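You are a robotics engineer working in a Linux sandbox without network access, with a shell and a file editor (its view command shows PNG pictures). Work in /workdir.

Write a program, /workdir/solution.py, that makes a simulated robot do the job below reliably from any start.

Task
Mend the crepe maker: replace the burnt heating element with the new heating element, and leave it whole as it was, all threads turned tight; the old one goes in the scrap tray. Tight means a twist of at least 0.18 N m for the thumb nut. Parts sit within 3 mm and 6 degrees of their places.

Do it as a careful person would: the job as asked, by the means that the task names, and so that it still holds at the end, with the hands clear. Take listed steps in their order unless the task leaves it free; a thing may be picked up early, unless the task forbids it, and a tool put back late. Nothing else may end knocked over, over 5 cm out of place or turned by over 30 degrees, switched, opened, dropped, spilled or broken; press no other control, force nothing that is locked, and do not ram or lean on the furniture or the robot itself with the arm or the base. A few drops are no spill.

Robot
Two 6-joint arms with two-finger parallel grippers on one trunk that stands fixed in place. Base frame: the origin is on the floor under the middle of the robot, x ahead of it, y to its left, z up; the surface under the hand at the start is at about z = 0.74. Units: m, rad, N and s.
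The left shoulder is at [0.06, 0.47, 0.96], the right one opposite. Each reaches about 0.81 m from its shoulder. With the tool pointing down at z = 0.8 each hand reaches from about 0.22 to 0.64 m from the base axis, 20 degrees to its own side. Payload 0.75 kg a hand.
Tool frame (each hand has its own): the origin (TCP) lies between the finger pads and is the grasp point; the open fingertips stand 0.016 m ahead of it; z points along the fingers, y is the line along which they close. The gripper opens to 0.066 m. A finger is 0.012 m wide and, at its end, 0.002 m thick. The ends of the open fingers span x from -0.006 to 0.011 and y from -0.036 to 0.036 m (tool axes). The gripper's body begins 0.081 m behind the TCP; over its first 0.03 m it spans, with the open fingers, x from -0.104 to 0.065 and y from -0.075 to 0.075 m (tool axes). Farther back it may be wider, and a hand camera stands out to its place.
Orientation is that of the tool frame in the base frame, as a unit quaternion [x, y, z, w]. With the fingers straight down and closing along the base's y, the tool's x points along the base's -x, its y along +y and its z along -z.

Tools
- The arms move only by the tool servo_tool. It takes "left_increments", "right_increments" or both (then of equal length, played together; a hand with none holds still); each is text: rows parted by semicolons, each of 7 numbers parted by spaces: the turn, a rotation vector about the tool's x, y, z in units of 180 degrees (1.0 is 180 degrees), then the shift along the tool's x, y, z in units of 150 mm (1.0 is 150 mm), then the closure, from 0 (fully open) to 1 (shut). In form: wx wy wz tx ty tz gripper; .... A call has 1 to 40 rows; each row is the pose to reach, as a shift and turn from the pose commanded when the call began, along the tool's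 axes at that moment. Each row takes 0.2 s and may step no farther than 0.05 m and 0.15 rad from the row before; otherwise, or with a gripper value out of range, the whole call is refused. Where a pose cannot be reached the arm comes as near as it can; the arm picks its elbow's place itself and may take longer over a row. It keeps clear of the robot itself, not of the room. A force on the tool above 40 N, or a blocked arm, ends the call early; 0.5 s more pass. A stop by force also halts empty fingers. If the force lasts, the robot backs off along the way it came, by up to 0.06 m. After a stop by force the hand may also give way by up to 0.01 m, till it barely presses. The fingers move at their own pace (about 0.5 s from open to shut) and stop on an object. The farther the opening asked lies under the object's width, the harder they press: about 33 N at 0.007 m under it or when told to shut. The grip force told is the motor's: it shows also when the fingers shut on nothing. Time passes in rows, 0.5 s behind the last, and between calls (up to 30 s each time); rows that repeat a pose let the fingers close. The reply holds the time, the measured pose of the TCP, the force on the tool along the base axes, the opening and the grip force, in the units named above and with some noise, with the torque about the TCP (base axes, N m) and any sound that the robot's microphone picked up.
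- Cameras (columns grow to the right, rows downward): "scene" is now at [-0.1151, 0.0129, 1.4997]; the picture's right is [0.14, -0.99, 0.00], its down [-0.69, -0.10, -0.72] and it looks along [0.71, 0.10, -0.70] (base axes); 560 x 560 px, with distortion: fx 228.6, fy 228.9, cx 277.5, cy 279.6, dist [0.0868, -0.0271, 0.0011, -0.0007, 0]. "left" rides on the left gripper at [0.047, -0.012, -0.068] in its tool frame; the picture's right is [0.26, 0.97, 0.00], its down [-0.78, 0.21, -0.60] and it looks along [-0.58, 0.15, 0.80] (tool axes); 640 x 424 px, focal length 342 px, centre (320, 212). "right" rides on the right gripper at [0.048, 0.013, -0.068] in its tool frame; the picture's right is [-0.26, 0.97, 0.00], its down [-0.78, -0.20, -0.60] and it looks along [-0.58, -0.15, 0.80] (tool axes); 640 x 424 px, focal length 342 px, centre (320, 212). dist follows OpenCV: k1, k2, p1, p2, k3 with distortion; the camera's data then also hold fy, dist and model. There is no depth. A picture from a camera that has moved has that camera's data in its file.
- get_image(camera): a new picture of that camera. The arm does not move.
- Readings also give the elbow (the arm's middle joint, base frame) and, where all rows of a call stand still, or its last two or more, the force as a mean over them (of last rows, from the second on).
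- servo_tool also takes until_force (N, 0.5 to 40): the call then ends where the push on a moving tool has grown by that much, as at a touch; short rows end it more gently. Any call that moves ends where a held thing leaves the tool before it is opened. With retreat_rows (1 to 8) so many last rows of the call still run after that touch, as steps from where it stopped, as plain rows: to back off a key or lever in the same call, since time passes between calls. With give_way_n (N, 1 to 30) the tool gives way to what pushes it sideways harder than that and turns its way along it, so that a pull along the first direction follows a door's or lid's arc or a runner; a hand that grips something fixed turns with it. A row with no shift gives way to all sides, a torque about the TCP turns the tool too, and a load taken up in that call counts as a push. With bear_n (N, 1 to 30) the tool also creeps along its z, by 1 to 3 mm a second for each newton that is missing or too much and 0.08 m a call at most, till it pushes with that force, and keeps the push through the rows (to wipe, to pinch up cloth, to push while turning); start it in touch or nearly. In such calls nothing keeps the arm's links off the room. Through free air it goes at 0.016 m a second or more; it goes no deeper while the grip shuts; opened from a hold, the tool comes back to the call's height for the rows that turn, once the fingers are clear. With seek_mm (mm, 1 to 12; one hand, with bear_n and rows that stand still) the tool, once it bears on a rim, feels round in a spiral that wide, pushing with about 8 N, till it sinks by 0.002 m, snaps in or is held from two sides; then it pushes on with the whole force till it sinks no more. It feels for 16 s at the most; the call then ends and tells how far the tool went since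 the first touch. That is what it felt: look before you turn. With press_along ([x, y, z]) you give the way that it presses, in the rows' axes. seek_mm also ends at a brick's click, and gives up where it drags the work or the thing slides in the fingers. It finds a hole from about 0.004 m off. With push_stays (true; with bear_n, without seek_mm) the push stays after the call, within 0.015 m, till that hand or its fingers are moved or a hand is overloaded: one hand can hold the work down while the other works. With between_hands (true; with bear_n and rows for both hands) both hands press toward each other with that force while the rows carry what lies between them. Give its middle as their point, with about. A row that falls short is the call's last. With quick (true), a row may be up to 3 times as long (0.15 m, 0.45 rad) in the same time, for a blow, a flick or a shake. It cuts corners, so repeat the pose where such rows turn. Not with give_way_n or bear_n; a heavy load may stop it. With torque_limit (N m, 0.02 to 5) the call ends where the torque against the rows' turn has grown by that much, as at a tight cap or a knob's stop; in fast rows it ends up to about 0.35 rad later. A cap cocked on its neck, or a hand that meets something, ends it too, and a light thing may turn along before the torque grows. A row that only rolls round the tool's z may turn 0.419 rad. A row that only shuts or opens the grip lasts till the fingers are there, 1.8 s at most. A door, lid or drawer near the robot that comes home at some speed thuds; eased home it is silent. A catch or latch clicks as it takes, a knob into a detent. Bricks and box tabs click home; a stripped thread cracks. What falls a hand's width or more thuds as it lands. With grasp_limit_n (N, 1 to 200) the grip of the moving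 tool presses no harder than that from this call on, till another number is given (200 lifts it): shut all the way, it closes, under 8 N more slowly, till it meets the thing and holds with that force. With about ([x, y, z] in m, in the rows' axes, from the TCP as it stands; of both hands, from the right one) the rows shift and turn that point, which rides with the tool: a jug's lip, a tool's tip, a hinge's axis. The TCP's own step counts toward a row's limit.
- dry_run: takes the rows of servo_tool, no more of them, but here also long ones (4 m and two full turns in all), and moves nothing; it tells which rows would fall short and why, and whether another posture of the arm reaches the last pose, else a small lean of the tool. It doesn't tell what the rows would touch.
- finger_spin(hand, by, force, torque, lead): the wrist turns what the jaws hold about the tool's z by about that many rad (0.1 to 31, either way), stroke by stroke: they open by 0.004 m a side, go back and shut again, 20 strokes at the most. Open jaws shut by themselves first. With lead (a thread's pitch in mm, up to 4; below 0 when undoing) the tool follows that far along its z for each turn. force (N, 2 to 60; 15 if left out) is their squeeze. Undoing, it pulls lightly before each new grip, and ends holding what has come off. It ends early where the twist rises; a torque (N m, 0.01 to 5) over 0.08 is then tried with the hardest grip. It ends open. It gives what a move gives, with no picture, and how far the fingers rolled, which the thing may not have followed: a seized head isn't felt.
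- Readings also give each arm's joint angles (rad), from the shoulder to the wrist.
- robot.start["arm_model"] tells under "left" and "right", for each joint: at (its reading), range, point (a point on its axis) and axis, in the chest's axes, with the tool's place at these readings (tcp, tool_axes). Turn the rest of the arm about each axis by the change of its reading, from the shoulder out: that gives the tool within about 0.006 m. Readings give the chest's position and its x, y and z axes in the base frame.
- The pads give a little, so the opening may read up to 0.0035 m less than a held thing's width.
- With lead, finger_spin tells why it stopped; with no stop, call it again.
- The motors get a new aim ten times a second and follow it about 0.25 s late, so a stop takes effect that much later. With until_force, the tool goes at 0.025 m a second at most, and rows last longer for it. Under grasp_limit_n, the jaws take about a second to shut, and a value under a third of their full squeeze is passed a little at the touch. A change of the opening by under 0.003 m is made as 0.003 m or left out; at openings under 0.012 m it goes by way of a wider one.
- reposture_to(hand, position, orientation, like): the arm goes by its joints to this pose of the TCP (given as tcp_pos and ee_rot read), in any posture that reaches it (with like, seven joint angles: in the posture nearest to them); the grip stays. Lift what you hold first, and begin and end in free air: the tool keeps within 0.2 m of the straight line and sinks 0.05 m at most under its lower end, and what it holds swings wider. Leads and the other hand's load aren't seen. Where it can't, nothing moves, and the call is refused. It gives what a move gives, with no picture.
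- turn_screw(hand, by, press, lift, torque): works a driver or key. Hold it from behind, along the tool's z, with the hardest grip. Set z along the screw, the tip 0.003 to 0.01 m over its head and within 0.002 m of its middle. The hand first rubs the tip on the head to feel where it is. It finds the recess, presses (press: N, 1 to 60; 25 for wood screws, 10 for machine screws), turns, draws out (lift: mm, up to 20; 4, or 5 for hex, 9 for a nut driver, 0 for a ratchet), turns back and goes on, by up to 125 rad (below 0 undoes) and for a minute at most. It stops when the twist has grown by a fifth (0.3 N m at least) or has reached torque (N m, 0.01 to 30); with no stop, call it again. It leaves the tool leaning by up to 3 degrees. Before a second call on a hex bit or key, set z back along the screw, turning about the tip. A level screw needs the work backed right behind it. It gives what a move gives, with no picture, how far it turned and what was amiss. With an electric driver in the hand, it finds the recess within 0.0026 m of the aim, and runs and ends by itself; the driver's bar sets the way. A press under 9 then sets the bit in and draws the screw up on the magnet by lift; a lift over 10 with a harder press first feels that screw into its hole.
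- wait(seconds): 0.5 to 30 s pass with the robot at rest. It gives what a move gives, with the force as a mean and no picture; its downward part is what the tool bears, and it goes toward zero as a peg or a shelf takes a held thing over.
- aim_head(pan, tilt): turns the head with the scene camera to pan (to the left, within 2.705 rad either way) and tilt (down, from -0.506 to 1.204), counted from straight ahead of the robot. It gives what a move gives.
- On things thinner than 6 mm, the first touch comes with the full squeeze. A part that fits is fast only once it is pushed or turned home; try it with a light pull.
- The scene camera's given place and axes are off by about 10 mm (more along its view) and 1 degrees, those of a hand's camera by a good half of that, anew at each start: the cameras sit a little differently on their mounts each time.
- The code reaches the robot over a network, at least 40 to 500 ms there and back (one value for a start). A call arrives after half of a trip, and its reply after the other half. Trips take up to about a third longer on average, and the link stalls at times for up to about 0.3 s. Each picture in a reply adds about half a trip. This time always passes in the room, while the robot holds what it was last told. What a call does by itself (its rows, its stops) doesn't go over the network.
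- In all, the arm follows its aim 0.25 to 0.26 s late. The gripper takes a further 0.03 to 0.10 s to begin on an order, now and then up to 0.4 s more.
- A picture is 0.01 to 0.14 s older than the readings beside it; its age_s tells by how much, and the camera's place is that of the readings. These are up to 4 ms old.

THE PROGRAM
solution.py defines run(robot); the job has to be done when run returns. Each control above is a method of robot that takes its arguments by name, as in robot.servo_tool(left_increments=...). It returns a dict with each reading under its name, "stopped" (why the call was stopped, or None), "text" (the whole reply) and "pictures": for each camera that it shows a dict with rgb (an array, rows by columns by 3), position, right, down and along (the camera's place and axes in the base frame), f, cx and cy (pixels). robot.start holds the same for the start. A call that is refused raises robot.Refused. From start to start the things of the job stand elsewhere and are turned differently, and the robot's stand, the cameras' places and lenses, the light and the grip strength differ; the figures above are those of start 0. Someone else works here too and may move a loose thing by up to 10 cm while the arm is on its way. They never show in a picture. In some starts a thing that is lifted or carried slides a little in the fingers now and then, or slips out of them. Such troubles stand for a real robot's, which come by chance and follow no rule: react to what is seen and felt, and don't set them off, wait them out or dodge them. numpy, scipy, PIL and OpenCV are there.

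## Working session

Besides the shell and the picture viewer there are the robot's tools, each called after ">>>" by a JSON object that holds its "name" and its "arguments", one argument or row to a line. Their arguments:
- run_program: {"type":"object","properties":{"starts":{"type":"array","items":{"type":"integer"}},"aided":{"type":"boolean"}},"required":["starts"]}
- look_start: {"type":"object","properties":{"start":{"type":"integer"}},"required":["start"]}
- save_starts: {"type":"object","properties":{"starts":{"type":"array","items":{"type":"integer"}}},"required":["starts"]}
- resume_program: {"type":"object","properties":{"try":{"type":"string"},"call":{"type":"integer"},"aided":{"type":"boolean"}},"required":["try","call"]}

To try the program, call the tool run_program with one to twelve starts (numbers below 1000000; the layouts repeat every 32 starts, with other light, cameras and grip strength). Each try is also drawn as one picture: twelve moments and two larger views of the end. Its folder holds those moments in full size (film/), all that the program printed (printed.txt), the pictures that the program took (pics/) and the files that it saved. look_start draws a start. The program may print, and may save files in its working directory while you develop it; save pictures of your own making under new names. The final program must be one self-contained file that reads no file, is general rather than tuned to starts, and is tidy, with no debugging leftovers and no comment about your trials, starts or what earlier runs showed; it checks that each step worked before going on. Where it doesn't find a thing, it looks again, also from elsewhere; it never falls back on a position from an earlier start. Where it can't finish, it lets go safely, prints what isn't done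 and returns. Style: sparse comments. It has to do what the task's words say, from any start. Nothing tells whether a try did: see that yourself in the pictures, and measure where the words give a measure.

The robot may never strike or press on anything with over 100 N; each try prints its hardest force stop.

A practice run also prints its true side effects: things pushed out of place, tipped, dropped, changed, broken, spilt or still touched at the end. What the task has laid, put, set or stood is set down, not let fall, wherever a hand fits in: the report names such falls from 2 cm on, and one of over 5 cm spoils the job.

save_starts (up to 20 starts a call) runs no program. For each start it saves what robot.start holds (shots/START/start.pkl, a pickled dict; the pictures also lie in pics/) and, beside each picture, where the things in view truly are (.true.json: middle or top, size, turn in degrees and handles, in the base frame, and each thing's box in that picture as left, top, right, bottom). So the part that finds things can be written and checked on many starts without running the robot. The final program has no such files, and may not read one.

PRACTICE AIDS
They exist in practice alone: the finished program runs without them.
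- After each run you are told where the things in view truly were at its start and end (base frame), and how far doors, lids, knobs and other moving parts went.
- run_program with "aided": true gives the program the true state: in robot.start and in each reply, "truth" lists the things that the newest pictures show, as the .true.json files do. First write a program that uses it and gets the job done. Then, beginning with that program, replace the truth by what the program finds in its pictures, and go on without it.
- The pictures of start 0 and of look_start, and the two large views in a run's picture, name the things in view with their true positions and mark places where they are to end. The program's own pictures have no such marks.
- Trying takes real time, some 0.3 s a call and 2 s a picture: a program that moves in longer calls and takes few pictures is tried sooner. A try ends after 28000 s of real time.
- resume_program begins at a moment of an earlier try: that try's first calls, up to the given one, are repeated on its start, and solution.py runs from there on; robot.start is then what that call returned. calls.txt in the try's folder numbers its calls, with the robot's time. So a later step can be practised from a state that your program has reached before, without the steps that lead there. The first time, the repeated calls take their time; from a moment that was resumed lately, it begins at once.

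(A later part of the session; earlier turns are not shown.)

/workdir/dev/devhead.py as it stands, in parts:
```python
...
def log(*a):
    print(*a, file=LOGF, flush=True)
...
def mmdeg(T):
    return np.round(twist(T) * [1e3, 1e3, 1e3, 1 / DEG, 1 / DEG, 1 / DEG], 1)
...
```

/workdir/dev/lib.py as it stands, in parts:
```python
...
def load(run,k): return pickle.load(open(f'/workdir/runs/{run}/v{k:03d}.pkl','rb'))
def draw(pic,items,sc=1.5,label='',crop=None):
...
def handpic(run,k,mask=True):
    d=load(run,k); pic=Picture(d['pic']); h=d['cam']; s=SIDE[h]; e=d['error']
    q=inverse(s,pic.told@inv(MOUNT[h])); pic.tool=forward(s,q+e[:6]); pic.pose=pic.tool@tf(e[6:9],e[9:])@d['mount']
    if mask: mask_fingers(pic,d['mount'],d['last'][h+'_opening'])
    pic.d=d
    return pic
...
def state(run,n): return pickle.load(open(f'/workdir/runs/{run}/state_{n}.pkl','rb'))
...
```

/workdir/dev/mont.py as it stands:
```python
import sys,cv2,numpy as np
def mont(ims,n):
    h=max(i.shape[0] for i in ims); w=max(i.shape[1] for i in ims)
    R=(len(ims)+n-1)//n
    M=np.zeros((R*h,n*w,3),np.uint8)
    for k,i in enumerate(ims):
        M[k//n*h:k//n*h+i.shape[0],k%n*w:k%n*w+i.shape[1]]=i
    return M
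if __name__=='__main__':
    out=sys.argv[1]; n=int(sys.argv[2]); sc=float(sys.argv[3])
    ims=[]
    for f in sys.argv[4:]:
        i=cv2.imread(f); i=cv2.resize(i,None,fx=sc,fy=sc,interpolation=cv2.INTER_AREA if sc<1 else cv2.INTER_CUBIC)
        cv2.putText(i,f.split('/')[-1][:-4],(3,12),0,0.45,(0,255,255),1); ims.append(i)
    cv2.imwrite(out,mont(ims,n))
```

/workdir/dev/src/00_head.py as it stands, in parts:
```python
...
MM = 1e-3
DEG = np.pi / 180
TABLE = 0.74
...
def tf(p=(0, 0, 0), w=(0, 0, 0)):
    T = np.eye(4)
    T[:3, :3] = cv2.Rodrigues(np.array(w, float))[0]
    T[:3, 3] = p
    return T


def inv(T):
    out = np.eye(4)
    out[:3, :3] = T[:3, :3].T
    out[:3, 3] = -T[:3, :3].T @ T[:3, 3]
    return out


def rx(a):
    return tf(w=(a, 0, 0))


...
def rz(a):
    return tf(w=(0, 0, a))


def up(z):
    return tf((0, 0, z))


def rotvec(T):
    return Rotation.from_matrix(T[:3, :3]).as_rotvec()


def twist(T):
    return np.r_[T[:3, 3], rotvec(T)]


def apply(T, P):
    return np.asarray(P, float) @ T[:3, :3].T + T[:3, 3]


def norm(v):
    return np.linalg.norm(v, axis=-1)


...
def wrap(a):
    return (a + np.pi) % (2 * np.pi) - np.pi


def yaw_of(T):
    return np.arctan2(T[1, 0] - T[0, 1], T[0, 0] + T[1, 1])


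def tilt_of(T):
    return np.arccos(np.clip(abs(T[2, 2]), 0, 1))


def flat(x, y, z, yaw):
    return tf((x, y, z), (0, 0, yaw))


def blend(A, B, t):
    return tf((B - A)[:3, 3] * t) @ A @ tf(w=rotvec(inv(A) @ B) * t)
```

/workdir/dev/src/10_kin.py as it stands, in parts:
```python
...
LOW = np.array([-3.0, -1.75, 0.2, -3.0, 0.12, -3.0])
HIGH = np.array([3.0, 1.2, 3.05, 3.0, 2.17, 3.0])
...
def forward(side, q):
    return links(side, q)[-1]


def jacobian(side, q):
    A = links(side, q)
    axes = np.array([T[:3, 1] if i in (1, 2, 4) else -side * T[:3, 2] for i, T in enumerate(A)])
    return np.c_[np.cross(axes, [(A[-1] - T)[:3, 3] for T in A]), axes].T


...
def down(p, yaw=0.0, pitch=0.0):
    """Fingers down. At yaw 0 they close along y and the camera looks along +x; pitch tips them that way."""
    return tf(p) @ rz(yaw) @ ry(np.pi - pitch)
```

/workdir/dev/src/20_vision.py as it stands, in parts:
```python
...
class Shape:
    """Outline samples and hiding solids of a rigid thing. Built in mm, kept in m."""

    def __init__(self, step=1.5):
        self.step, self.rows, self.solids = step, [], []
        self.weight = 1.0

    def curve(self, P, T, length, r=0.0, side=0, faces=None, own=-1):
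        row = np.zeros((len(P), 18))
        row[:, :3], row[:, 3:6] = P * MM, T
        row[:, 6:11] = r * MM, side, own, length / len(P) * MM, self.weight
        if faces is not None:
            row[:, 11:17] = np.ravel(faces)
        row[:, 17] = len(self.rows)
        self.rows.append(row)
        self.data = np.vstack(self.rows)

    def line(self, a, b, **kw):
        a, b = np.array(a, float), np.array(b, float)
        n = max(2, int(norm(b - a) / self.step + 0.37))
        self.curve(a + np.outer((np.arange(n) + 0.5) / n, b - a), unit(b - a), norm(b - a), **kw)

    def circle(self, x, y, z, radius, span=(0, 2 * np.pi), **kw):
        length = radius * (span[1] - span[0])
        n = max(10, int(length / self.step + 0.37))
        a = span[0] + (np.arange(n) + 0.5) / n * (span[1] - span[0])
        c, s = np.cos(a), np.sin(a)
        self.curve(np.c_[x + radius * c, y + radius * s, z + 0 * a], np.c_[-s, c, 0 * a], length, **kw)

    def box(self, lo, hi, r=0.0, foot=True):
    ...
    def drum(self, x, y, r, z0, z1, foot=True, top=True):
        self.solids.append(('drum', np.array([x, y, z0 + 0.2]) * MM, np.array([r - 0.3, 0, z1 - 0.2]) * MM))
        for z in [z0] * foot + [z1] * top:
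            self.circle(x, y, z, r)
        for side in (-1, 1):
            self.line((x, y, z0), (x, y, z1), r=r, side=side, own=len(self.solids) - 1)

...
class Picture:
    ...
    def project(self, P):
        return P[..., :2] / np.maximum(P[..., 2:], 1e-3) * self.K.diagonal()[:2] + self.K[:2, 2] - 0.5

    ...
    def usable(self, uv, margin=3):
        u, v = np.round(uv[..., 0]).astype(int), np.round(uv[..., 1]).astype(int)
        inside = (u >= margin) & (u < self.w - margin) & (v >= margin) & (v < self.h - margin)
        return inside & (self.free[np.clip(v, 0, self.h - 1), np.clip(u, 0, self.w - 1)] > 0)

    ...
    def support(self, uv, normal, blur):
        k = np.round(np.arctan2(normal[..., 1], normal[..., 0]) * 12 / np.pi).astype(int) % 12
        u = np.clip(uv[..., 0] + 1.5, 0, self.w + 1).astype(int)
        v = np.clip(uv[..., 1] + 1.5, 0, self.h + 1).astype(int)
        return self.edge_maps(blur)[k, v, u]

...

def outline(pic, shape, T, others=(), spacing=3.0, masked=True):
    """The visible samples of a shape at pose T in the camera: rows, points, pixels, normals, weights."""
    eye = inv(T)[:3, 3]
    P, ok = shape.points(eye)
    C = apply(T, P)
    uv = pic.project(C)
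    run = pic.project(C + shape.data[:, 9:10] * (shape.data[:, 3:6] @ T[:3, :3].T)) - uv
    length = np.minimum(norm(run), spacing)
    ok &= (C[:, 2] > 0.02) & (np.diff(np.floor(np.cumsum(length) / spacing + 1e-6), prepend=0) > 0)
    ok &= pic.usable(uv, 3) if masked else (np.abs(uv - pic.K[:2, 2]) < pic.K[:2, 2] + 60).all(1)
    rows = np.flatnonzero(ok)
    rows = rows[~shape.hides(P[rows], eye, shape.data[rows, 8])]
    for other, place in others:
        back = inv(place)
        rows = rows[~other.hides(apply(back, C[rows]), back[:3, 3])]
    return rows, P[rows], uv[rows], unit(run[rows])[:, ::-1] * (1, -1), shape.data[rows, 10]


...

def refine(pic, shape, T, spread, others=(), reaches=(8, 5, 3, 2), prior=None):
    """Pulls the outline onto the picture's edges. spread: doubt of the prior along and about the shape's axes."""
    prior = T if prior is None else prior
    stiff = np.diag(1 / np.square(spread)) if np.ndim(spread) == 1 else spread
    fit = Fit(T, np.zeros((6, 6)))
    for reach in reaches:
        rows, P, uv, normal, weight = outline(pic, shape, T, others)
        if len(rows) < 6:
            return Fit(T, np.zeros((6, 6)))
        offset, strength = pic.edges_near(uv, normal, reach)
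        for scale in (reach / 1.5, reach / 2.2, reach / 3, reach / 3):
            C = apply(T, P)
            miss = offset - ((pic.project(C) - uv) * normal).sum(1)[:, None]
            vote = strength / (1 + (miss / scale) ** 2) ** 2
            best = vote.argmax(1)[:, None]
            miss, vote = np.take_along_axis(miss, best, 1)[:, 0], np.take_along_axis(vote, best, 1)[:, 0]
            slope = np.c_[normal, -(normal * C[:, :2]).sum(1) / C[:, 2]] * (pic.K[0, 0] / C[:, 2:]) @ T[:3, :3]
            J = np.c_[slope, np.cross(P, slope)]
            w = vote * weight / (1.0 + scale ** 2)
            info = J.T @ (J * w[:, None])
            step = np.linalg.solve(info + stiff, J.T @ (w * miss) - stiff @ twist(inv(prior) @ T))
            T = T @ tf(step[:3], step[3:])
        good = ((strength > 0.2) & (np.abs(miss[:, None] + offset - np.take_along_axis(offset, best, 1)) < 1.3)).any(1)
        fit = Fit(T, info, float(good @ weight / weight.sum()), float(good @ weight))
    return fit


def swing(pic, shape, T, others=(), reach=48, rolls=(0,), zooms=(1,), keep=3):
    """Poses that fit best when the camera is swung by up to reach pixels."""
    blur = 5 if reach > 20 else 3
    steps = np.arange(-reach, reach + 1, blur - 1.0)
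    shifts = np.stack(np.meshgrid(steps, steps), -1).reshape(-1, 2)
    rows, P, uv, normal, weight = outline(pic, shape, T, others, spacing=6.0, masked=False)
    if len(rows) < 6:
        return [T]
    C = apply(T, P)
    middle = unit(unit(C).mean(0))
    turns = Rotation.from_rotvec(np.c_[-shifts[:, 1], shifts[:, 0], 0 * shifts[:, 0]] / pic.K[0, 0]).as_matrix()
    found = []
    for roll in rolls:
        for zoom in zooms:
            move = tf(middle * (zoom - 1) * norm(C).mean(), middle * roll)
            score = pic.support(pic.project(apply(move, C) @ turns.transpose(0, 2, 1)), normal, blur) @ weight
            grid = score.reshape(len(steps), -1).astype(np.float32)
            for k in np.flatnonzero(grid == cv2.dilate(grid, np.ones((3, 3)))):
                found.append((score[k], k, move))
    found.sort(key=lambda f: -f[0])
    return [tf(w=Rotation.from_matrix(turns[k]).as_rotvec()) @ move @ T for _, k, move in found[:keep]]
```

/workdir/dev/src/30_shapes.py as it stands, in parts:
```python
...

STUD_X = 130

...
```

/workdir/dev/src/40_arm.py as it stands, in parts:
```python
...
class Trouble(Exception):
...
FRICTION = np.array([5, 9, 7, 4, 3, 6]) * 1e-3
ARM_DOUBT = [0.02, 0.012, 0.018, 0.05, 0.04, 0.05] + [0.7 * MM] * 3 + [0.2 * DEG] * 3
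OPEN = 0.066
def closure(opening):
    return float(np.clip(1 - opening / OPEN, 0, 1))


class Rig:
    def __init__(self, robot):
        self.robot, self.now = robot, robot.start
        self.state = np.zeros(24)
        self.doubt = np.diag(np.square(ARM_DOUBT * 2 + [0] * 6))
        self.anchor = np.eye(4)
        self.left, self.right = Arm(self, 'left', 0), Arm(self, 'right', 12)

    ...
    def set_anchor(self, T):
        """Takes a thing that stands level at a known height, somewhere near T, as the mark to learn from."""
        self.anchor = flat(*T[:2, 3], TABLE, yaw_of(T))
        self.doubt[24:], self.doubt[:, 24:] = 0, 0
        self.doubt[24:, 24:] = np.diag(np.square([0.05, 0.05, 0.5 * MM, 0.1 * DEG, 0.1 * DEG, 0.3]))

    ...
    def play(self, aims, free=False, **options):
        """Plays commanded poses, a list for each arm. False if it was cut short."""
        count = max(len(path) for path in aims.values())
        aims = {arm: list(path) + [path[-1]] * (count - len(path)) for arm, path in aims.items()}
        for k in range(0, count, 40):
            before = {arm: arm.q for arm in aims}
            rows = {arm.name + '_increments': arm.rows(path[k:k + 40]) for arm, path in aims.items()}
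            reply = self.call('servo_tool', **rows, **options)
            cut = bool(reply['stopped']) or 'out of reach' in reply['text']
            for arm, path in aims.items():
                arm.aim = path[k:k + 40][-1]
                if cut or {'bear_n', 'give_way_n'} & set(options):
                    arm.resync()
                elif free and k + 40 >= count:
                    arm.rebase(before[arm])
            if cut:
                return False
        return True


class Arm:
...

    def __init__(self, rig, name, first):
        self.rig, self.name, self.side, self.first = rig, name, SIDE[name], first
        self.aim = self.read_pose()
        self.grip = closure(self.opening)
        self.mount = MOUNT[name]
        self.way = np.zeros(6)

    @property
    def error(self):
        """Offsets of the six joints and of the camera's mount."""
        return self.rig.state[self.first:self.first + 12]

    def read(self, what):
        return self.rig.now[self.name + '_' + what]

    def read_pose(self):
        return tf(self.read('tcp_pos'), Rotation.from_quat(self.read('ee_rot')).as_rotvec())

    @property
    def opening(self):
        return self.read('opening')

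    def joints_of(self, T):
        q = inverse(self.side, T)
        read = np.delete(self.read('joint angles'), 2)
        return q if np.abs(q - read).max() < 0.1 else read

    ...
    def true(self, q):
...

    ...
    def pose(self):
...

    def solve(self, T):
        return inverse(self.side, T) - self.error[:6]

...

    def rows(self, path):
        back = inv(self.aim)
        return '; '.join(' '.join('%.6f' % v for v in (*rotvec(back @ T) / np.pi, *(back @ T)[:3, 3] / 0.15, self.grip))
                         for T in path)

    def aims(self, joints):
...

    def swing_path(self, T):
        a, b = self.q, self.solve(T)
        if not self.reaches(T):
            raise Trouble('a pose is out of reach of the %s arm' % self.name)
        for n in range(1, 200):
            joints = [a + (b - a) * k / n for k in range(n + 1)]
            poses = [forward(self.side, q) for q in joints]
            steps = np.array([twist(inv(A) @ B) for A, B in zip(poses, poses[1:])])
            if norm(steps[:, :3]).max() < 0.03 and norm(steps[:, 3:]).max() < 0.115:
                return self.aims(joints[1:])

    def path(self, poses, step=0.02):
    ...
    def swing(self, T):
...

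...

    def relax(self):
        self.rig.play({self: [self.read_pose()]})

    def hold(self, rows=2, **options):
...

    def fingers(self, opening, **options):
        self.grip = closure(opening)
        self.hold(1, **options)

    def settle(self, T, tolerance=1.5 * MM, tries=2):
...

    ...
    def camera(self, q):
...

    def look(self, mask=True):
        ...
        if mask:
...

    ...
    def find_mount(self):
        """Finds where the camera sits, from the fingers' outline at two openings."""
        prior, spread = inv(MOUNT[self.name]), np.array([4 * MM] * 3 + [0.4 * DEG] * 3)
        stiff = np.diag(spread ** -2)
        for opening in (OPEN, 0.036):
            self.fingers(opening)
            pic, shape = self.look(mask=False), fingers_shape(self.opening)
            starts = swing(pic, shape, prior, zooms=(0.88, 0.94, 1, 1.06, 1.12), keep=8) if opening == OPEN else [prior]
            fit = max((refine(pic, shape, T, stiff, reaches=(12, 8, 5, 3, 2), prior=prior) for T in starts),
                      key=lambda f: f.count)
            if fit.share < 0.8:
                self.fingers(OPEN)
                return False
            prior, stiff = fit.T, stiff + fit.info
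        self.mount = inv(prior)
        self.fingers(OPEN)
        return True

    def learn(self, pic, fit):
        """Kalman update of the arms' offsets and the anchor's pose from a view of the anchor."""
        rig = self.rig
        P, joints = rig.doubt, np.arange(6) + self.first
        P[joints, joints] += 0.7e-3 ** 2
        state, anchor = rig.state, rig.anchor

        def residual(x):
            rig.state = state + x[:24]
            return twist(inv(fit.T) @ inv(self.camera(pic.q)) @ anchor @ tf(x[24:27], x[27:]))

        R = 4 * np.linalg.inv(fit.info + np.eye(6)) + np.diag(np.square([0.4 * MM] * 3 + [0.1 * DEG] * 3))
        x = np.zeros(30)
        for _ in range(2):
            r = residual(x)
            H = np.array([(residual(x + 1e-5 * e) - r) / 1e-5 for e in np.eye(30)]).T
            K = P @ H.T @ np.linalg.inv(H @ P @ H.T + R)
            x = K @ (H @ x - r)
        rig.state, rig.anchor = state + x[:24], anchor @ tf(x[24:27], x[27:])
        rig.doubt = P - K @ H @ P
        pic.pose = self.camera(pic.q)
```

View /workdir/pics/a.png

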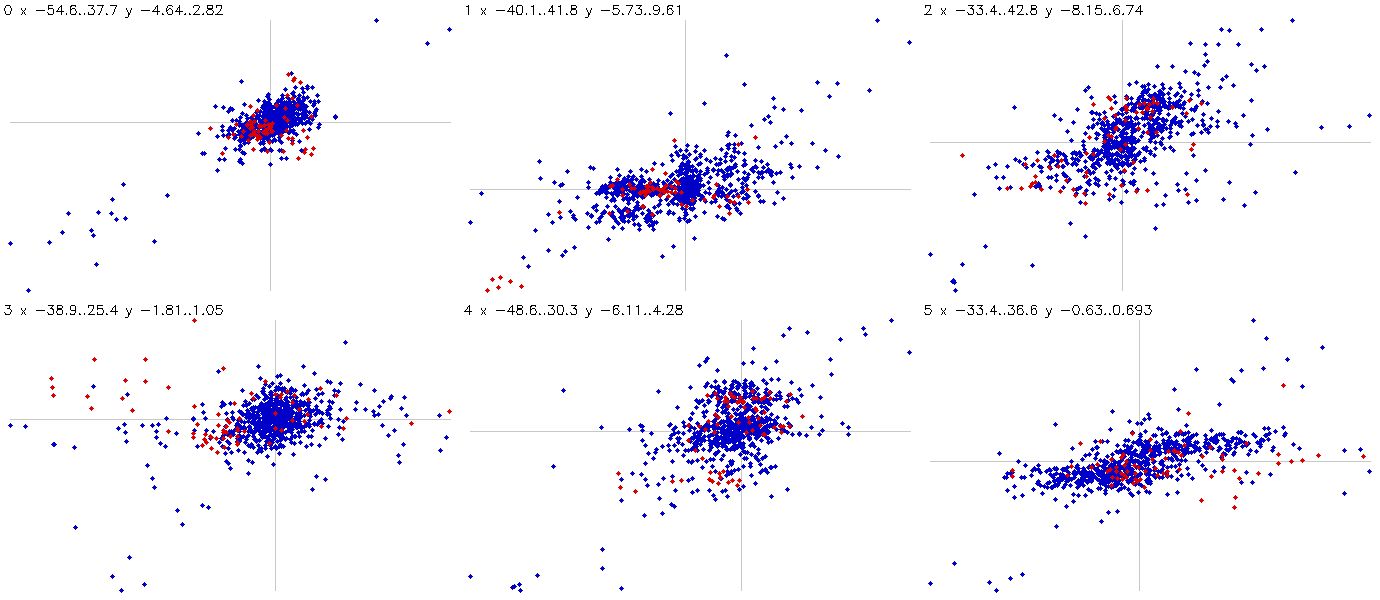

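```bash
cd /workdir/dev; cp -r src src_old; python3 - <<'E'
import re
s=open('src/20_vision.py').read()
s=s.replace('''    def __init__(self, step=1.5):
        self.step, self.rows, self.solids = step, [], []
        self.weight = 1.0

    def curve(self, P, T, length, r=0.0, side=0, faces=None, own=-1):
        row = np.zeros((len(P), 18))
        row[:, :3], row[:, 3:6] = P * MM, T
        row[:, 6:11] = r * MM, side, own, length / len(P) * MM, self.weight
        if faces is not None:
            row[:, 11:17] = np.ravel(faces)
        row[:, 17] = len(self.rows)
        self.rows.append(row)
        self.data = np.vstack(self.rows)
''','''    def __init__(self, step=1.5):
        self.step, self.data, self.solids = step, np.zeros((0, 17)), []
        self.weight = 1.0

    def curve(self, P, T, length, r=0.0, side=0, faces=None, own=-1):
        row = np.zeros((len(P), 17))
        row[:, :3], row[:, 3:6] = P * MM, T
        row[:, 6:11] = r * MM, side, own, length / len(P) * MM, self.weight
        if faces is not None:
            row[:, 11:] = np.ravel(faces)
        self.data = np.vstack([self.data, row])

    def join(self, other, shift=np.zeros(3)):
        data = other.data.copy()
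        data[:, :3] += shift
        data[data[:, 8] >= 0, 8] += len(self.solids)
        self.data = np.vstack([self.data, data])
        self.solids += [(kind, a + shift, b + shift * (1 if kind == 'box' else Z)) for kind, a, b in other.solids]
        return self
''')
s+='''

def find(pic, shape, T, spread, others=(), reach=18):
    """Fits a shape that is expected near the pose T, given in the base frame like those of the things that hide it."""
    back = inv(pic.pose)
    T, others = back @ T, [(other, back @ P) for other, P in others]
    if reach > 20:
        starts = swing(pic, shape, T, others, reach, rolls=(-0.06, 0, 0.06), zooms=(0.96, 1, 1.04))
    else:
        starts = [T] + swing(pic, shape, T, others, reach, keep=2)
    return max((refine(pic, shape, S, spread, others, prior=T) for S in starts), key=lambda f: f.count)


def scan(pic, shape, middle, size, yaws, keep=4):
    """Level poses within size of the middle, at its height, that fit the picture best."""
    back = inv(pic.pose)
    scale = pic.K[0, 0] / max(apply(back, middle)[2], 0.1)
    blur = 3 if scale < 0.5 else 9
    pitch = (blur - 1) / scale
    axes = [np.arange(-half, half + pitch, pitch) for half in np.broadcast_to(size, 2)]
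    grid = np.stack(np.meshgrid(*axes, [0.0], indexing='ij'), -1).reshape(-1, 3)
    found = []
    for yaw in yaws:
        T = back @ flat(*middle, yaw)
        rows, P, uv, normal, weight = outline(pic, shape, T, spacing=4.0, margin=np.inf)
        few = slice(None, None, len(rows) // 90 + 1)
        C = (apply(T, P[few])[None] + (grid @ back[:3, :3].T)[:, None]).astype(np.float32)
        score = pic.support(pic.project(C), normal[few], blur) @ weight[few] / weight[few].sum()
        field = score.reshape(len(axes[0]), -1).astype(np.float32)
        peaks = np.flatnonzero(field == cv2.dilate(field, np.ones((5, 5))))
        found += [(score[k], flat(*(middle + grid[k]), yaw)) for k in peaks[np.argsort(-score[peaks])[:keep]]]
    return [T for _, T in sorted(found, key=lambda f: -f[0])[:keep]]
'''
s=s.replace("spacing=3.0, masked=True):","spacing=3.0, margin=None):").replace("pic.usable(uv, 3) if masked else (np.abs(uv - pic.K[:2, 2]) < pic.K[:2, 2] + 60).all(1)","pic.usable(uv) if margin is None else (np.abs(uv - pic.K[:2, 2]) < pic.K[:2, 2] + margin).all(1)").replace("spacing=6.0, masked=False)","spacing=6.0, margin=60)")
s=s.replace("reaches=(8, 5, 3, 2), prior=None","reaches=(12, 8, 5, 3, 2), prior=None")
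open('src/20_vision.py','w').write(s)
s=open('src/30_shapes.py').read()
s=s[:s.index('STUD_X = 130')]+'''def housing_shape():
    s = Shape()
    s.box((-146.6, -116.6, 0), (146.6, 116.6, 60.3), foot=False)
    s.circle(0, 0, 60.5, 99.8)
    for x in (-130, 130):
        s.drum(x, 0, 11.9, 60.5, 103.4)
        s.drum(x, 0, 2.85, 103.4, 122, foot=False, top=False)
    s.drum(0, 0, 9.2, 61.5, 74, top=False)
    s.drum(0, 0, 2.85, 74, 97.4, foot=False, top=False)
    s.box((-20, -90, 61), (20, -60, 65.8), foot=False)
    return s


def plate_shape():
    s = Shape()
    s.drum(0, 0, 109.4, 33.2, 42.3)
    s.drum(0, 0, 107.7, 0, 33.2, top=False)
    for g in (-1, 1):
        s.box((100 * g, -17.9, 31), (165 * g, 17.9, 36.5))
        s.box((157.3 * g, -27.7, 21.2), (176.8 * g, 27.7, 41.6), r=3.7)
        s.circle(130 * g, 0, 36.6, 3.9)
    return s


def nut_shape():
    s = Shape(1.0)
    s.drum(0, 0, 13.75, 6.3, 18.1)
    s.drum(0, 0, 7.6, 0, 6.3, top=False)
    s.circle(0, 0, 18.1, 3.05)
    return s


def bar_shape():
    s = Shape()
    s.box((-79.7, -10, 0), (79.7, 10, 10))
    for x in (-50, 0, 50):
        s.circle(x, 0, 10, 3.63)
    return s


def element_shape():
    s = Shape()
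    s.box((-19.9, -87.8, 0.5), (19.9, -62.1, 24.6))
    for side in (-1, 1):
        s.circle(0, 0, 4.2, 71.9, r=3.9, side=side)
    return s


def tray_shape():
    s = Shape(3.0)
    s.box((-110, -107.5, 0), (110, 107.5, 22))
    return s


HOUSING, PLATE, NUT, BAR = housing_shape(), plate_shape(), nut_shape(), bar_shape()
ELEMENT, TRAY = element_shape(), tray_shape()
'''
open('src/30_shapes.py','w').write(s)

s=open('src/40_arm.py').read()
s=s.replace("stiff, reaches=(12, 8, 5, 3, 2), prior=prior)","stiff, prior=prior)")
s=s.replace('''ARM_DOUBT =''','''SLACK = np.array([7, 17, 17, 3, 4, 12]) * 1e-3
STIFFNESS = np.array([75, 180, 180, 50, 130, 20])
ARM_DOUBT =''')
s=s.replace('''        """Plays commanded poses, a list for each arm. False if it was cut short."""
        count = max(len(path) for path in aims.values())
        aims = {arm: list(path) + [path[-1]] * (count - len(path)) for arm, path in aims.items()}
''','''        """Plays a list of commanded poses and finger openings for each arm. False if it was cut short."""
        count = max(len(steps) for steps in aims.values())
        aims = {arm: arm.script(steps, count) for arm, steps in aims.items()}
''')
s=s.replace("arm.aim = path[k:k + 40][-1]","arm.aim = path[k:k + 40][-1][0]")
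s=s.replace('''    def rows(self, path):
        back = inv(self.aim)
        return '; '.join(' '.join('%.6f' % v for v in (*rotvec(back @ T) / np.pi, *(back @ T)[:3, 3] / 0.15, self.grip))
                         for T in path)
''','''    def script(self, steps, count):
        aim, out = self.aim, []
        for step in steps:
            if np.ndim(step):
                aim = step
            else:
                self.grip = closure(step)
            out.append((aim, self.grip))
        return out + out[-1:] * (count - len(out))

    def rows(self, script):
        back = inv(self.aim)
        return '; '.join(' '.join('%.6f' % v for v in (*rotvec(back @ T) / np.pi, *(back @ T)[:3, 3] / 0.15, grip))
                         for T, grip in script)
''')
s=s.replace('''    def fingers(self, opening, **options):
        self.grip = closure(opening)
        self.hold(1, **options)
''','''    def fingers(self, opening):
        self.rig.play({self: [opening]})

    def joint_steps(self, point, shift, turn=None):
        """Steps of the shoulder and the wrist that shift a point held by the hand and turn it about the vertical."""
        J = jacobian(self.side, self.q + self.error[:6])
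        J = np.vstack([J[:3] + np.cross(J[3:].T, point - self.pose[:3, 3]).T, J[5]])
        used, wanted = ([1, 3, 4], shift) if turn is None else ([1, 3, 4, 5], np.r_[shift, turn])
        steps = np.zeros(6)
        steps[used] = np.linalg.solve(J[:len(used), used], wanted)
        return steps

    def nudged(self, steps):
        """The command for small steps of single joints; one that turns back first takes up its slack."""
        way = np.where(steps != 0, np.sign(steps), self.way)
        command = self.joints_of(self.aim) + steps + (way - self.way) / 2 * SLACK
        self.way = way
        return forward(self.side, command)

    def pressing(self, T, force):
        """The command that holds the tool at T while it exerts a force."""
        q = self.solve(T)
        return forward(self.side, q + jacobian(self.side, q)[:3].T @ force / STIFFNESS)
''')
s=s.replace("np.square([0.4 * MM] * 3 + [0.1 * DEG] * 3))","np.square([0.2 * MM] * 3 + [0.1 * DEG] * 3))")
s=s.replace('''        P[joints, joints] += 0.7e-3 ** 2
''','''        P[joints, joints] += 0.7e-3 ** 2
        P[[24, 25, 29], [24, 25, 29]] += np.square([1, 1, 6]) * creep ** 2
''').replace("def learn(self, pic, fit):","def learn(self, pic, fit, creep=0.0):")
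s=s.replace("        self.way = np.zeros(6)\n","        self.way = np.zeros(6)\n        self.load = None\n")
open('src/40_arm.py','w').write(s)
E
cat > t1.py <<'E'
from lib import *
def comp(*it):
    s=Shape().join(HOUSING)
    for a,b in it: s.join(a,np.array(b)*MM)
    return s
OPENM=comp((ELEMENT,(0,0,66)),(BAR,(0,0,74.4)),(NUT,(0,0,84.4)))
FULL=comp((PLATE,(0,0,72.5)))
sg=np.array([15 * MM] * 3 + [4 * DEG] * 3)
run='011_start14';M=state(run,'d')['rig']['anchor'];ims=[]
for k,S in ((47,OPENM),(52,OPENM),(54,OPENM),(36,FULL),(38,FULL),(35,FULL)):
    pic=handpic(run,k);t=time.time();f=find(pic,S,M,sg);print(k,f.share,f.count,np.round(twist(inv(M)@pic.pose@f.T)*1e3,1),time.time()-t)
    ims.append(draw(pic,[(S,f.T,(0,255,0))],1))
cv2.imwrite('/workdir/pics/a.png',mont(ims,3))
E
python3 t1.py
```

```text
47 0.9870918754745635 1300.0 [ 1.3 -0.7 -0.4 -1.6 -4.4 -0.8] 0.5425481796264648
52 0.9481037924151696 1425.0 [ 1.6 -0.6 -0.1  0.  -1.2  4.7] 0.5058598518371582
54 0.9603448275862069 1114.0 [ 1.3 -0.  -0.1 -0.8 -2.2 -0.8] 0.44185686111450195
36 0.833117723156533 644.0 [ 0.4 -0.8 -0.3 -1.1  0.1 -0.2] 0.41342878341674805
38 0.8079710144927537 669.0 [-0.4 -0.5  0.2 -3.4 -0.1  0. ] 0.4416651725769043
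35 0.7850589777195282 599.0 [ 0.5  0.3 -0.   1.2 -1.   0.3] 0.46139955520629883
```

View /workdir/pics/a.png

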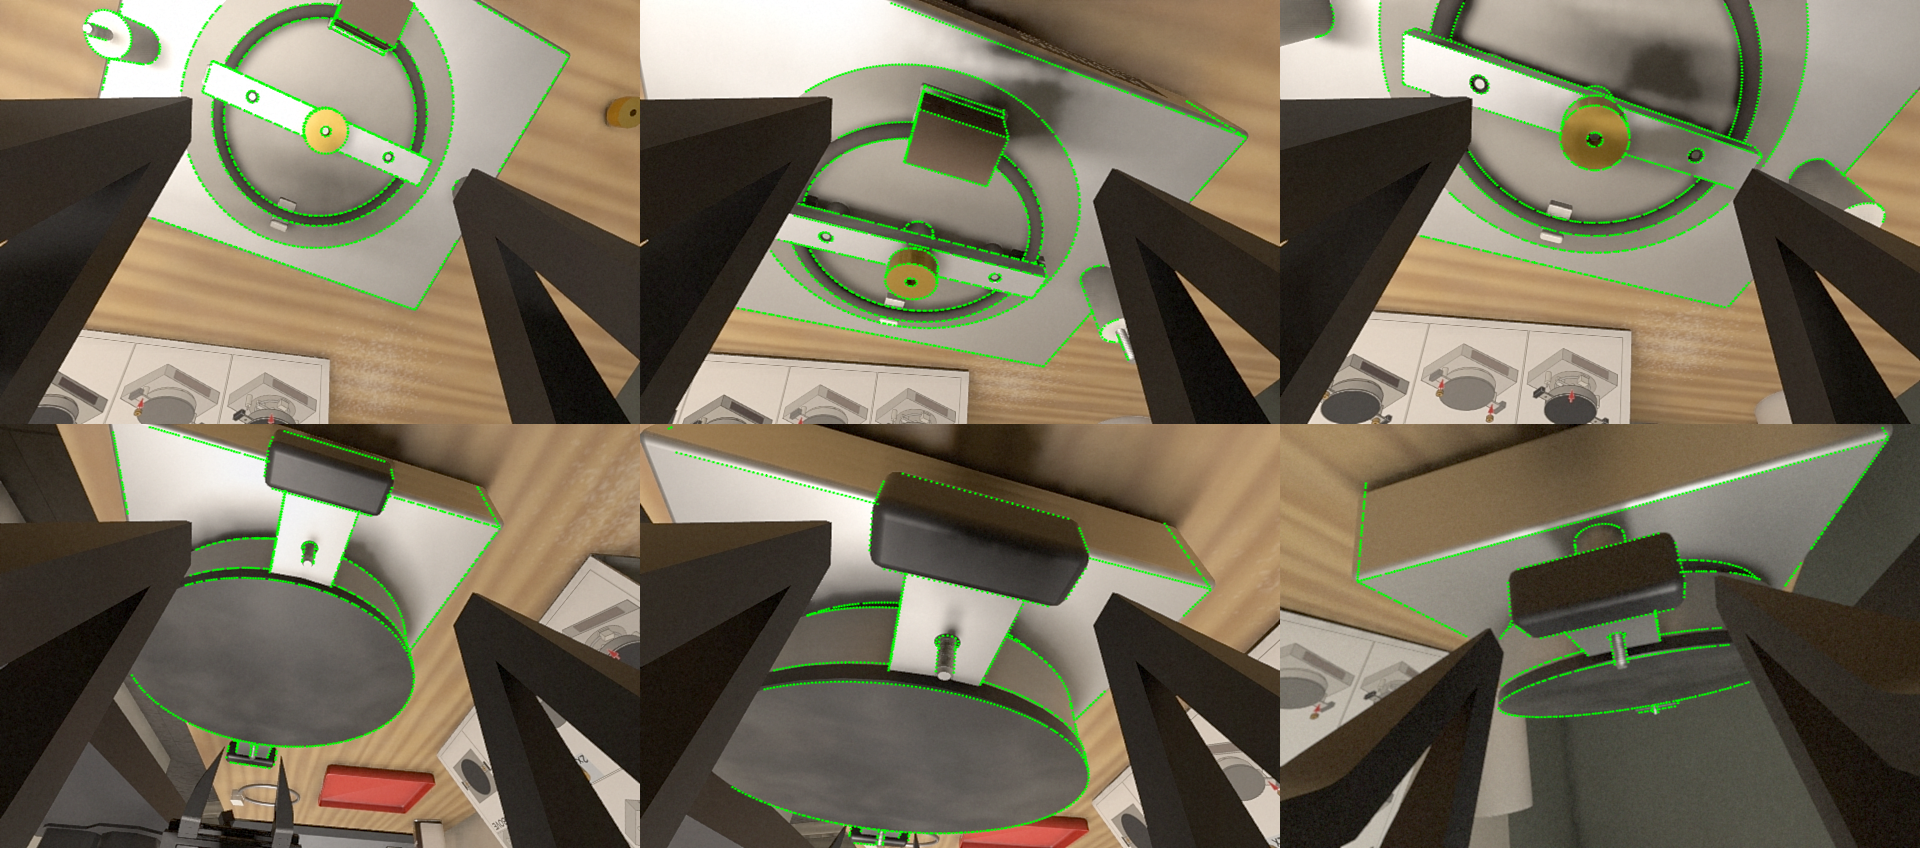

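```bash
cd /workdir/runs; grep -h -B3 -A5 "park dz" 011_start14/log.txt 011_start13/log.txt 011_start15/log.txt| cut -c1-170 | grep -v "pic " | head -50
```

```text
#77 156.9 servo_ left=24 L[343.  547.7 942. ] F[5.6, 0.6, -1.5] T[0.02, 0.0, 0.04] op 26.9/33   rt759
#78 159.2 servo_ left=6 L[342.3 548.7 778.5] F[-1.1, 0.7, 2.2] T[-0.01, -0.03, -0.06] op 26.9/33   rt767
#79 161.0 servo_ left=4 L[342.6 548.  766. ] F[-3.9, -0.5, 13.2] T[0.06, 0.06, -0.05] op 26.9/33   rt774
park dz -0.1 [-3.9, -0.5, 13.2]
#80 162.1 servo_ left=1 L[343.  547.  766.1] F[-1.8, -1.6, -1.0] T[0.06, -0.07, 0.03] op 26.9/33   rt778
#81 163.5 servo_ left=1 L[342.8 547.4 766.2] F[-1.6, -0.4, -1.4] T[-0.03, -0.06, 0.06] op 41.9/0   rt783
#82 164.8 servo_ left=2 L[342.7 547.2 795.6] F[0.3, -1.1, -4.4] T[0.05, -0.05, 0.01] op 41.9/0   rt786
nut 0.97 149 [ 3.5 -1.6 55.8] z -0.2
--
#128 267.9 servo_ left=20 L[343.8 604.9 931.6] F[6.1, 2.8, -1.8] T[-0.04, 0.08, 0.05] op 27.0/33   rt1253
#129 270.0 servo_ left=6 L[344.9 607.9 779.1] F[-0.5, 1.2, 2.3] T[-0.03, 0.04, -0.04] op 27.0/33   rt1261
#130 271.8 servo_ left=4 L[342.3 606.8 763.4] F[-5.0, -4.3, 19.6] T[-0.02, 0.22, 0.02] op 27.0/33   rt1268
park dz -0.4 [-5.0, -4.3, 19.6]
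#131 272.9 servo_ left=1 L[342.2 606.7 763.4] F[-2.1, -2.5, 5.9] T[0.11, -0.04, 0.04] op 27.0/33   rt1272
#132 274.7 servo_ left=1 L[343.1 606.8 763.5] F[1.7, 1.2, -1.3] T[0.01, 0.07, 0.0] op 41.9/0   rt1277
#133 276.0 servo_ left=2 L[345.  607.8 792.2] F[-0.3, 0.3, -4.3] T[-0.04, -0.07, -0.07] op 41.9/0   rt1281
nut 0.94 141 [ 7.2 -2.5 52.3] z -0.0
--
#78 132.8 servo_ left=23 L[341.4 548.3 940.2] F[7.3, 0.7, -1.1] T[0.0, 0.12, 0.06] op 27.2/29   rt716
#79 134.6 servo_ left=6 L[342.1 549.1 779.9] F[0.2, 0.3, 2.3] T[-0.02, 0.03, 0.03] op 27.2/29   rt724
#80 136.0 servo_ left=4 L[342.1 549.7 764.6] F[-1.0, -0.8, 15.4] T[0.02, 0.14, 0.0] op 27.2/29   rt730
park dz -1.0 [-1.0, -0.8, 15.4]
#81 136.8 servo_ left=1 L[342.1 549.6 764.6] F[-1.1, -1.3, 4.8] T[0.03, -0.07, 0.0] op 27.2/29   rt734
#82 138.2 servo_ left=1 L[342.6 549.7 764.7] F[2.6, 0.5, -0.2] T[-0.02, 0.11, -0.03] op 42.0/0   rt738
#83 139.2 servo_ left=2 L[342.  550.4 792.4] F[-1.0, -0.4, -4.4] T[-0.03, -0.08, -0.04] op 42.0/0   rt741
nut 0.98 153 [ 0.8 -1.8 53. ] z -0.6
--
#130 224.6 servo_ left=20 L[338.6 607.  933.2] F[6.0, 2.0, -1.8] T[-0.07, 0.05, 0.1] op 26.8/28   rt1156
#131 226.5 servo_ left=6 L[342.  610.9 779.6] F[0.8, 1.4, 2.7] T[-0.06, 0.05, -0.08] op 26.8/29   rt1163
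#132 227.9 servo_ left=4 L[342.1 610.8 764.4] F[-2.4, -0.6, 17.0] T[-0.12, 0.19, -0.05] op 26.8/29   rt1168
park dz -0.9 [-2.4, -0.6, 17.0]
#133 228.7 servo_ left=1 L[342.1 610.7 764.5] F[-2.9, -0.3, 6.3] T[0.16, 0.05, 0.03] op 26.8/29   rt1172
#134 230.1 servo_ left=1 L[341.6 610.7 764.2] F[-1.9, -0.6, 0.4] T[0.01, -0.09, -0.03] op 42.0/0   rt1177
#135 231.1 servo_ left=2 L[342.2 610.1 794.2] F[-0.9, 1.0, -3.8] T[0.05, -0.06, 0.03] op 42.0/0   rt1179
nut 0.99 154 [ 0.5 -0.2 54.3] z -0.1
--
#73 135.2 servo_ left=24 L[343.6 546.1 938.2] F[6.5, 0.4, -0.4] T[0.0, 0.07, 0.1] op 26.3/33   rt693
#74 137.1 servo_ left=6 L[340.3 550.4 777. ] F[2.1, 1.1, 2.2] T[-0.03, 0.09, -0.02] op 26.3/33   rt702
#75 138.6 servo_ left=4 L[340.8 549.7 764.3] F[-5.0, 2.2, 19.3] T[-0.14, 0.18, -0.06] op 26.3/33   rt708
park dz 0.3 [-5.0, 2.2, 19.3]
#76 139.5 servo_ left=1 L[340.7 549.7 764.3] F[-0.2, 0.0, 3.1] T[-0.03, -0.05, -0.03] op 26.3/33   rt711
#77 140.4 servo_ left=1 L[341.  549.8 764.3] F[-0.8, -0.2, -0.8] T[-0.07, -0.01, 0.01] op 42.3/0   rt714
#78 141.5 servo_ left=2 L[342.1 549.3 793.4] F[-1.6, 1.7, -4.7] T[0.01, -0.07, -0.11] op 42.3/0   rt717
nut 1.00 153 [ 2.1 -0.4 53.5] z -0.1
--
#125 233.9 servo_ left=19 L[338.1 605.7 931.4] F[6.4, 3.2, -1.4] T[-0.02, 0.08, 0.1] op 26.5/33   rt1151
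#126 235.8 servo_ left=6 L[344.  609.9 777.4] F[1.0, 1.1, 2.0] T[-0.06, 0.02, -0.06] op 26.5/33   rt1160
#127 237.3 servo_ left=4 L[345.5 609.1 764.4] F[0.4, -0.9, 13.4] T[-0.15, 0.15, 0.08] op 26.5/33   rt1166
park dz -0.4 [0.4, -0.9, 13.4]
#128 238.2 servo_ left=1 L[345.4 609.2 764.3] F[-2.6, 0.5, 2.9] T[0.09, -0.08, -0.03] op 26.5/34   rt1170
```

```bash
cd /workdir/dev; python3 - <<'E'
s=open('src/40_arm.py').read()
a=s.index('    def swing_path(self, T):'); b=s.index('    def relax(self):')
s=s[:a]+'''    def straight(self, A, B, step):
        move = twist(inv(A) @ B)
        n = int(max(norm(move[:3]) / step, norm(move[3:]) / 0.1)) + 1
        return [self.solve(blend(A, B, k / n)) for k in range(1, n + 1)]

    def arc(self, A, B):
        """Joints from pose A to pose B that never dip below both; a long roll is made first, by itself."""
        a, b = self.solve(A), self.solve(B)
        n = int(max(np.abs(b - a)[:5].max() / 0.09, norm((B - A)[:3, 3]) / 0.03)) + 1
        excess = b[5] - a[5] - np.clip(b[5] - a[5], -0.06 * n - 0.3, 0.06 * n + 0.3)
        rolls = int(np.ceil(abs(excess) / 0.39))
        joints = [a + np.eye(6)[5] * excess * (k + 1) / rolls for k in range(rolls)]
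        a = a + np.eye(6)[5] * excess
        for n in range(n, 99):
            poses = [self.true(a + (b - a) * k / n) for k in range(n + 1)]
            poses = [up(max(0, min(A[2, 3], B[2, 3]) - T[2, 3])) @ T for T in poses]
            steps = np.array([twist(inv(S) @ T) for S, T in zip(poses, poses[1:])])
            if norm(steps[:, :3]).max() < 0.033 and norm(steps[:, 3:]).max() < 0.115:
                break
        return joints + [self.solve(T) for T in poses[1:]]

    def checked(self, joints):
        if np.isnan(joints).any() or (np.abs(np.clip(joints[-1], LOW, HIGH) - joints[-1]) > 0.1).any():
            raise Trouble('a pose is out of reach of the %s arm' % self.name)
        return self.aims(joints)

    def path(self, poses, step=0.02):
        return self.checked([q for A, B in zip([self.pose] + list(poses), poses) for q in self.straight(A, B, step)])

    def route(self, T, height=0.0):
        """Up, across with the tool no lower than height, and down."""
        A, B = (up(max(0, height - P[2, 3])) @ P for P in (self.pose, T))
        self.checked([self.solve(A), self.solve(B)])
        return self.checked(self.straight(self.pose, A, 0.03) * (height > self.pose[2, 3]) + self.arc(A, B)
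                            + self.straight(B, T, 0.03) * (height > T[2, 3]))

    def swing(self, T, height=0.0):
        return self.rig.play({self: self.route(T, height)}, free=True)

    def line(self, *poses, step=0.02, free=True, **options):
        return self.rig.play({self: self.path(poses, step)}, free=free, **options)

'''+s[b:]
s=s.replace("self.straight(self.pose, A, 0.03) * (height > self.pose[2, 3])","self.straight(self.pose, A, 0.03) * int(height > self.pose[2, 3])").replace("self.straight(B, T, 0.03) * (height > T[2, 3])","self.straight(B, T, 0.03) * int(height > T[2, 3])")
s=s.replace('''        self.load = None
''','''        self.load, self.carried = None, np.eye(4)
''')
s=s.replace('''    def solve(self, T):''','''    @property
    def load_pose(self):
        return self.camera(self.q) @ self.carried

    def placing(self, P):
        """The tool pose that brings the load to the pose P."""
        return P @ inv(self.load_pose) @ self.pose

    def solve(self, T):''')
open('src/40_arm.py','w').write(s)
E
cat > src/50_handling.py <<'E'


# ---------------------------------------------------------------- seeing, taking and putting

PAD = np.array([0.0028, 0, 0.016])
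CLEAR = TABLE + 0.19
TRACKED = np.array([4 * MM] * 3 + [1 * DEG] * 3)
ROUGH = np.array([15 * MM] * 3 + [4 * DEG] * 3)
LYING = np.array([8 * MM, 8 * MM, 3 * MM, 0.7 * DEG, 0.7 * DEG, 5 * DEG])
HELD = np.array([3 * MM] * 3 + [4 * DEG] * 3)


def tips(p, yaw=0.0, pitch=0.0):
    return down(p, yaw, pitch) @ tf(-PAD)


def rolled(A, angle, shift=0.0):
    n = int(abs(angle) / 0.415) + 1
    return [up(shift * k / n) @ A @ rz(angle * k / n) for k in range(1, n + 1)]


class Part:
    """A part with its seat in the maker, and the place and width at which the fingertips take it, all in mm."""

    def __init__(self, name, shape, seat, spot, width, fitted=True):
        self.name, self.shape, self.fitted = name, shape, fitted
        self.seat, self.spot, self.width = tf(np.array(seat) * MM), np.array(spot) * MM, width * MM
        self.pose = np.eye(4)
        self.shift = np.zeros(3)


class Handling:
    def __init__(self, robot):
        self.rig = Rig(robot)
        self.left, self.right = self.rig.left, self.rig.right
        self.plate = Part('plate', PLATE, (0, 0, 72.5), (167, 0, 29.5), 55.4)
        self.nuts = [Part(name + ' nut', NUT, (x, 0, z), (0, 0, 10), 27)
                     for name, x, z in (('left', -130, 109), ('right', 130, 109), ('inner', 0, 84.4))]
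        self.bar = Part('clamp bar', BAR, (0, 0, 74.4), (0, 0, 3), 20)
        self.old = Part('burnt element', ELEMENT, (0, 0, 66), (0, -75, 11), 25.7)
        self.new = Part('new element', ELEMENT, (0, 0, 66), (0, -75, 11), 25.7, fitted=False)
        self.parts = [self.plate, *self.nuts, self.bar, self.old, self.new]

    def seat(self, part):
        return self.rig.anchor @ part.seat

    def maker(self, without=None):
        shape = Shape().join(HOUSING)
        for part in self.parts:
            if part.fitted and part is not without:
                shape.join(part.shape, part.seat[:3, 3])
        return shape

    def see(self, arm, moved=False, creep=0.5 * MM):
        """Looks with a hand's camera, and notes where the load is and, if it shows, the maker."""
        pic, hiding = arm.look(), []
        if arm.load:
            fit = find(pic, arm.load.shape, arm.load_pose, HELD, reach=18)
            if fit.share < 0.7:
                fit = find(pic, arm.load.shape, arm.load_pose, HELD * 4, reach=60)
            pic.load_seen = fit.share > 0.55
            if pic.load_seen:
                arm.carried = fit.T
            hiding = [(arm.load.shape, arm.load_pose)]
            log('load %.2f %d' % (fit.share, fit.count), mmdeg(inv(arm.pose) @ arm.load_pose @ rx(np.pi))[:3], 'tilt %.1f' % (tilt_of(arm.load_pose) / DEG))
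        if moved:
            self.rig.set_anchor(self.rig.anchor)
        M = self.rig.anchor
        for spread, reach in ((TRACKED, 12), (ROUGH, 60))[moved:]:
            fit = find(pic, self.maker(), M, spread, hiding, reach)
            pic.maker_seen = fit.share > 0.66 and fit.count > 120
            if pic.maker_seen or (fit.count < 120 and reach < 20 and fit.share > 0.5):
                break
        if pic.maker_seen:
            arm.learn(pic, fit, creep if reach < 20 else 5 * MM)
        log('maker %.2f %d' % (fit.share, fit.count), reach, mmdeg(inv(M) @ self.rig.anchor), mmdeg(inv(self.rig.anchor) @ pic.pose @ fit.T))
        return pic

    def spot(self, pic, part, spread=LYING, reach=18):
        """Finds a part near where it is thought to lie."""
        fit = find(pic, part.shape, part.pose, spread, reach=reach)
        log('spot', part.name, '%.2f %d' % (fit.share, fit.count), mmdeg(inv(part.pose) @ pic.pose @ fit.T))
        if fit.share < 0.65 or fit.count < 30:
            return False
        P = pic.pose @ fit.T
        part.pose = flat(*(apply(P, part.spot) - apply(rz(yaw_of(P)), part.spot)), yaw_of(P))
        return True

    def holds(self, arm, part):
        return abs(arm.opening - part.width) < 0.004

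    def grasp(self, arm, part, grip):
        """Comes down on a part with open fingers, at the tool pose grip in the part's frame, and shuts them."""
        arm.line(part.pose @ grip, step=0.012)
        arm.settle(part.pose @ grip)
        arm.fingers(0)
        if not self.holds(arm, part):
            arm.fingers(part.width + 0.018)
            return False
        self.attach(arm, part)
        return True

    def attach(self, arm, part):
        arm.load, arm.carried = part, inv(arm.camera(arm.q)) @ part.pose
        part.fitted = False

    def release(self, arm, rise=0.035):
        part, part.pose = arm.load, None
        part.pose, arm.load = arm.load_pose, None
        arm.fingers(part.width + 0.016)
        arm.line(up(rise) @ arm.pose)

    def put(self, arm, place):
        part = arm.load
        arm.swing(arm.placing(up(0.014) @ place), CLEAR)
        self.see(arm)
        arm.line(arm.placing(up(0.0005) @ place), step=0.006, free=False)
        self.release(arm)
        part.pose = place
        return self.spot(arm.look(), part)

    # fitting a part over a stud

    def aim_at(self, arm, point, goal, yaw=None):
        """Turns the wrist till lowering the shoulder would bring a point of the load to goal."""
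        for left in range(4, -1, -1):
            P = arm.load_pose
            steps = arm.joint_steps(apply(P, point), goal - apply(P, point), None if yaw is None else wrap(yaw - yaw_of(P)))
            wrist = steps * (np.abs(steps) > [1, 1, 1, 1.2e-3, 1.2e-3, 4e-3])
            log('aim', np.round(steps * 1e3, 1), arm.way)
            if not wrist.any() or not left:
                return steps[1]
            self.rig.play({arm: [arm.nudged(wrist)]})

    def lower(self, arm, point, depth):
        """Lowers a point of the load, by the shoulder alone."""
        step = arm.joint_steps(apply(arm.load_pose, point), -depth * Z)[1]
        n = int(abs(depth) / 0.004) + 1
        return [arm.nudged(np.eye(6)[1] * step * k / n) for k in range(1, n + 1)]
E
sed -i 's/        part, part.pose = arm.load, None/        part = arm.load/' src/50_handling.py
```

```text
(no output)
```

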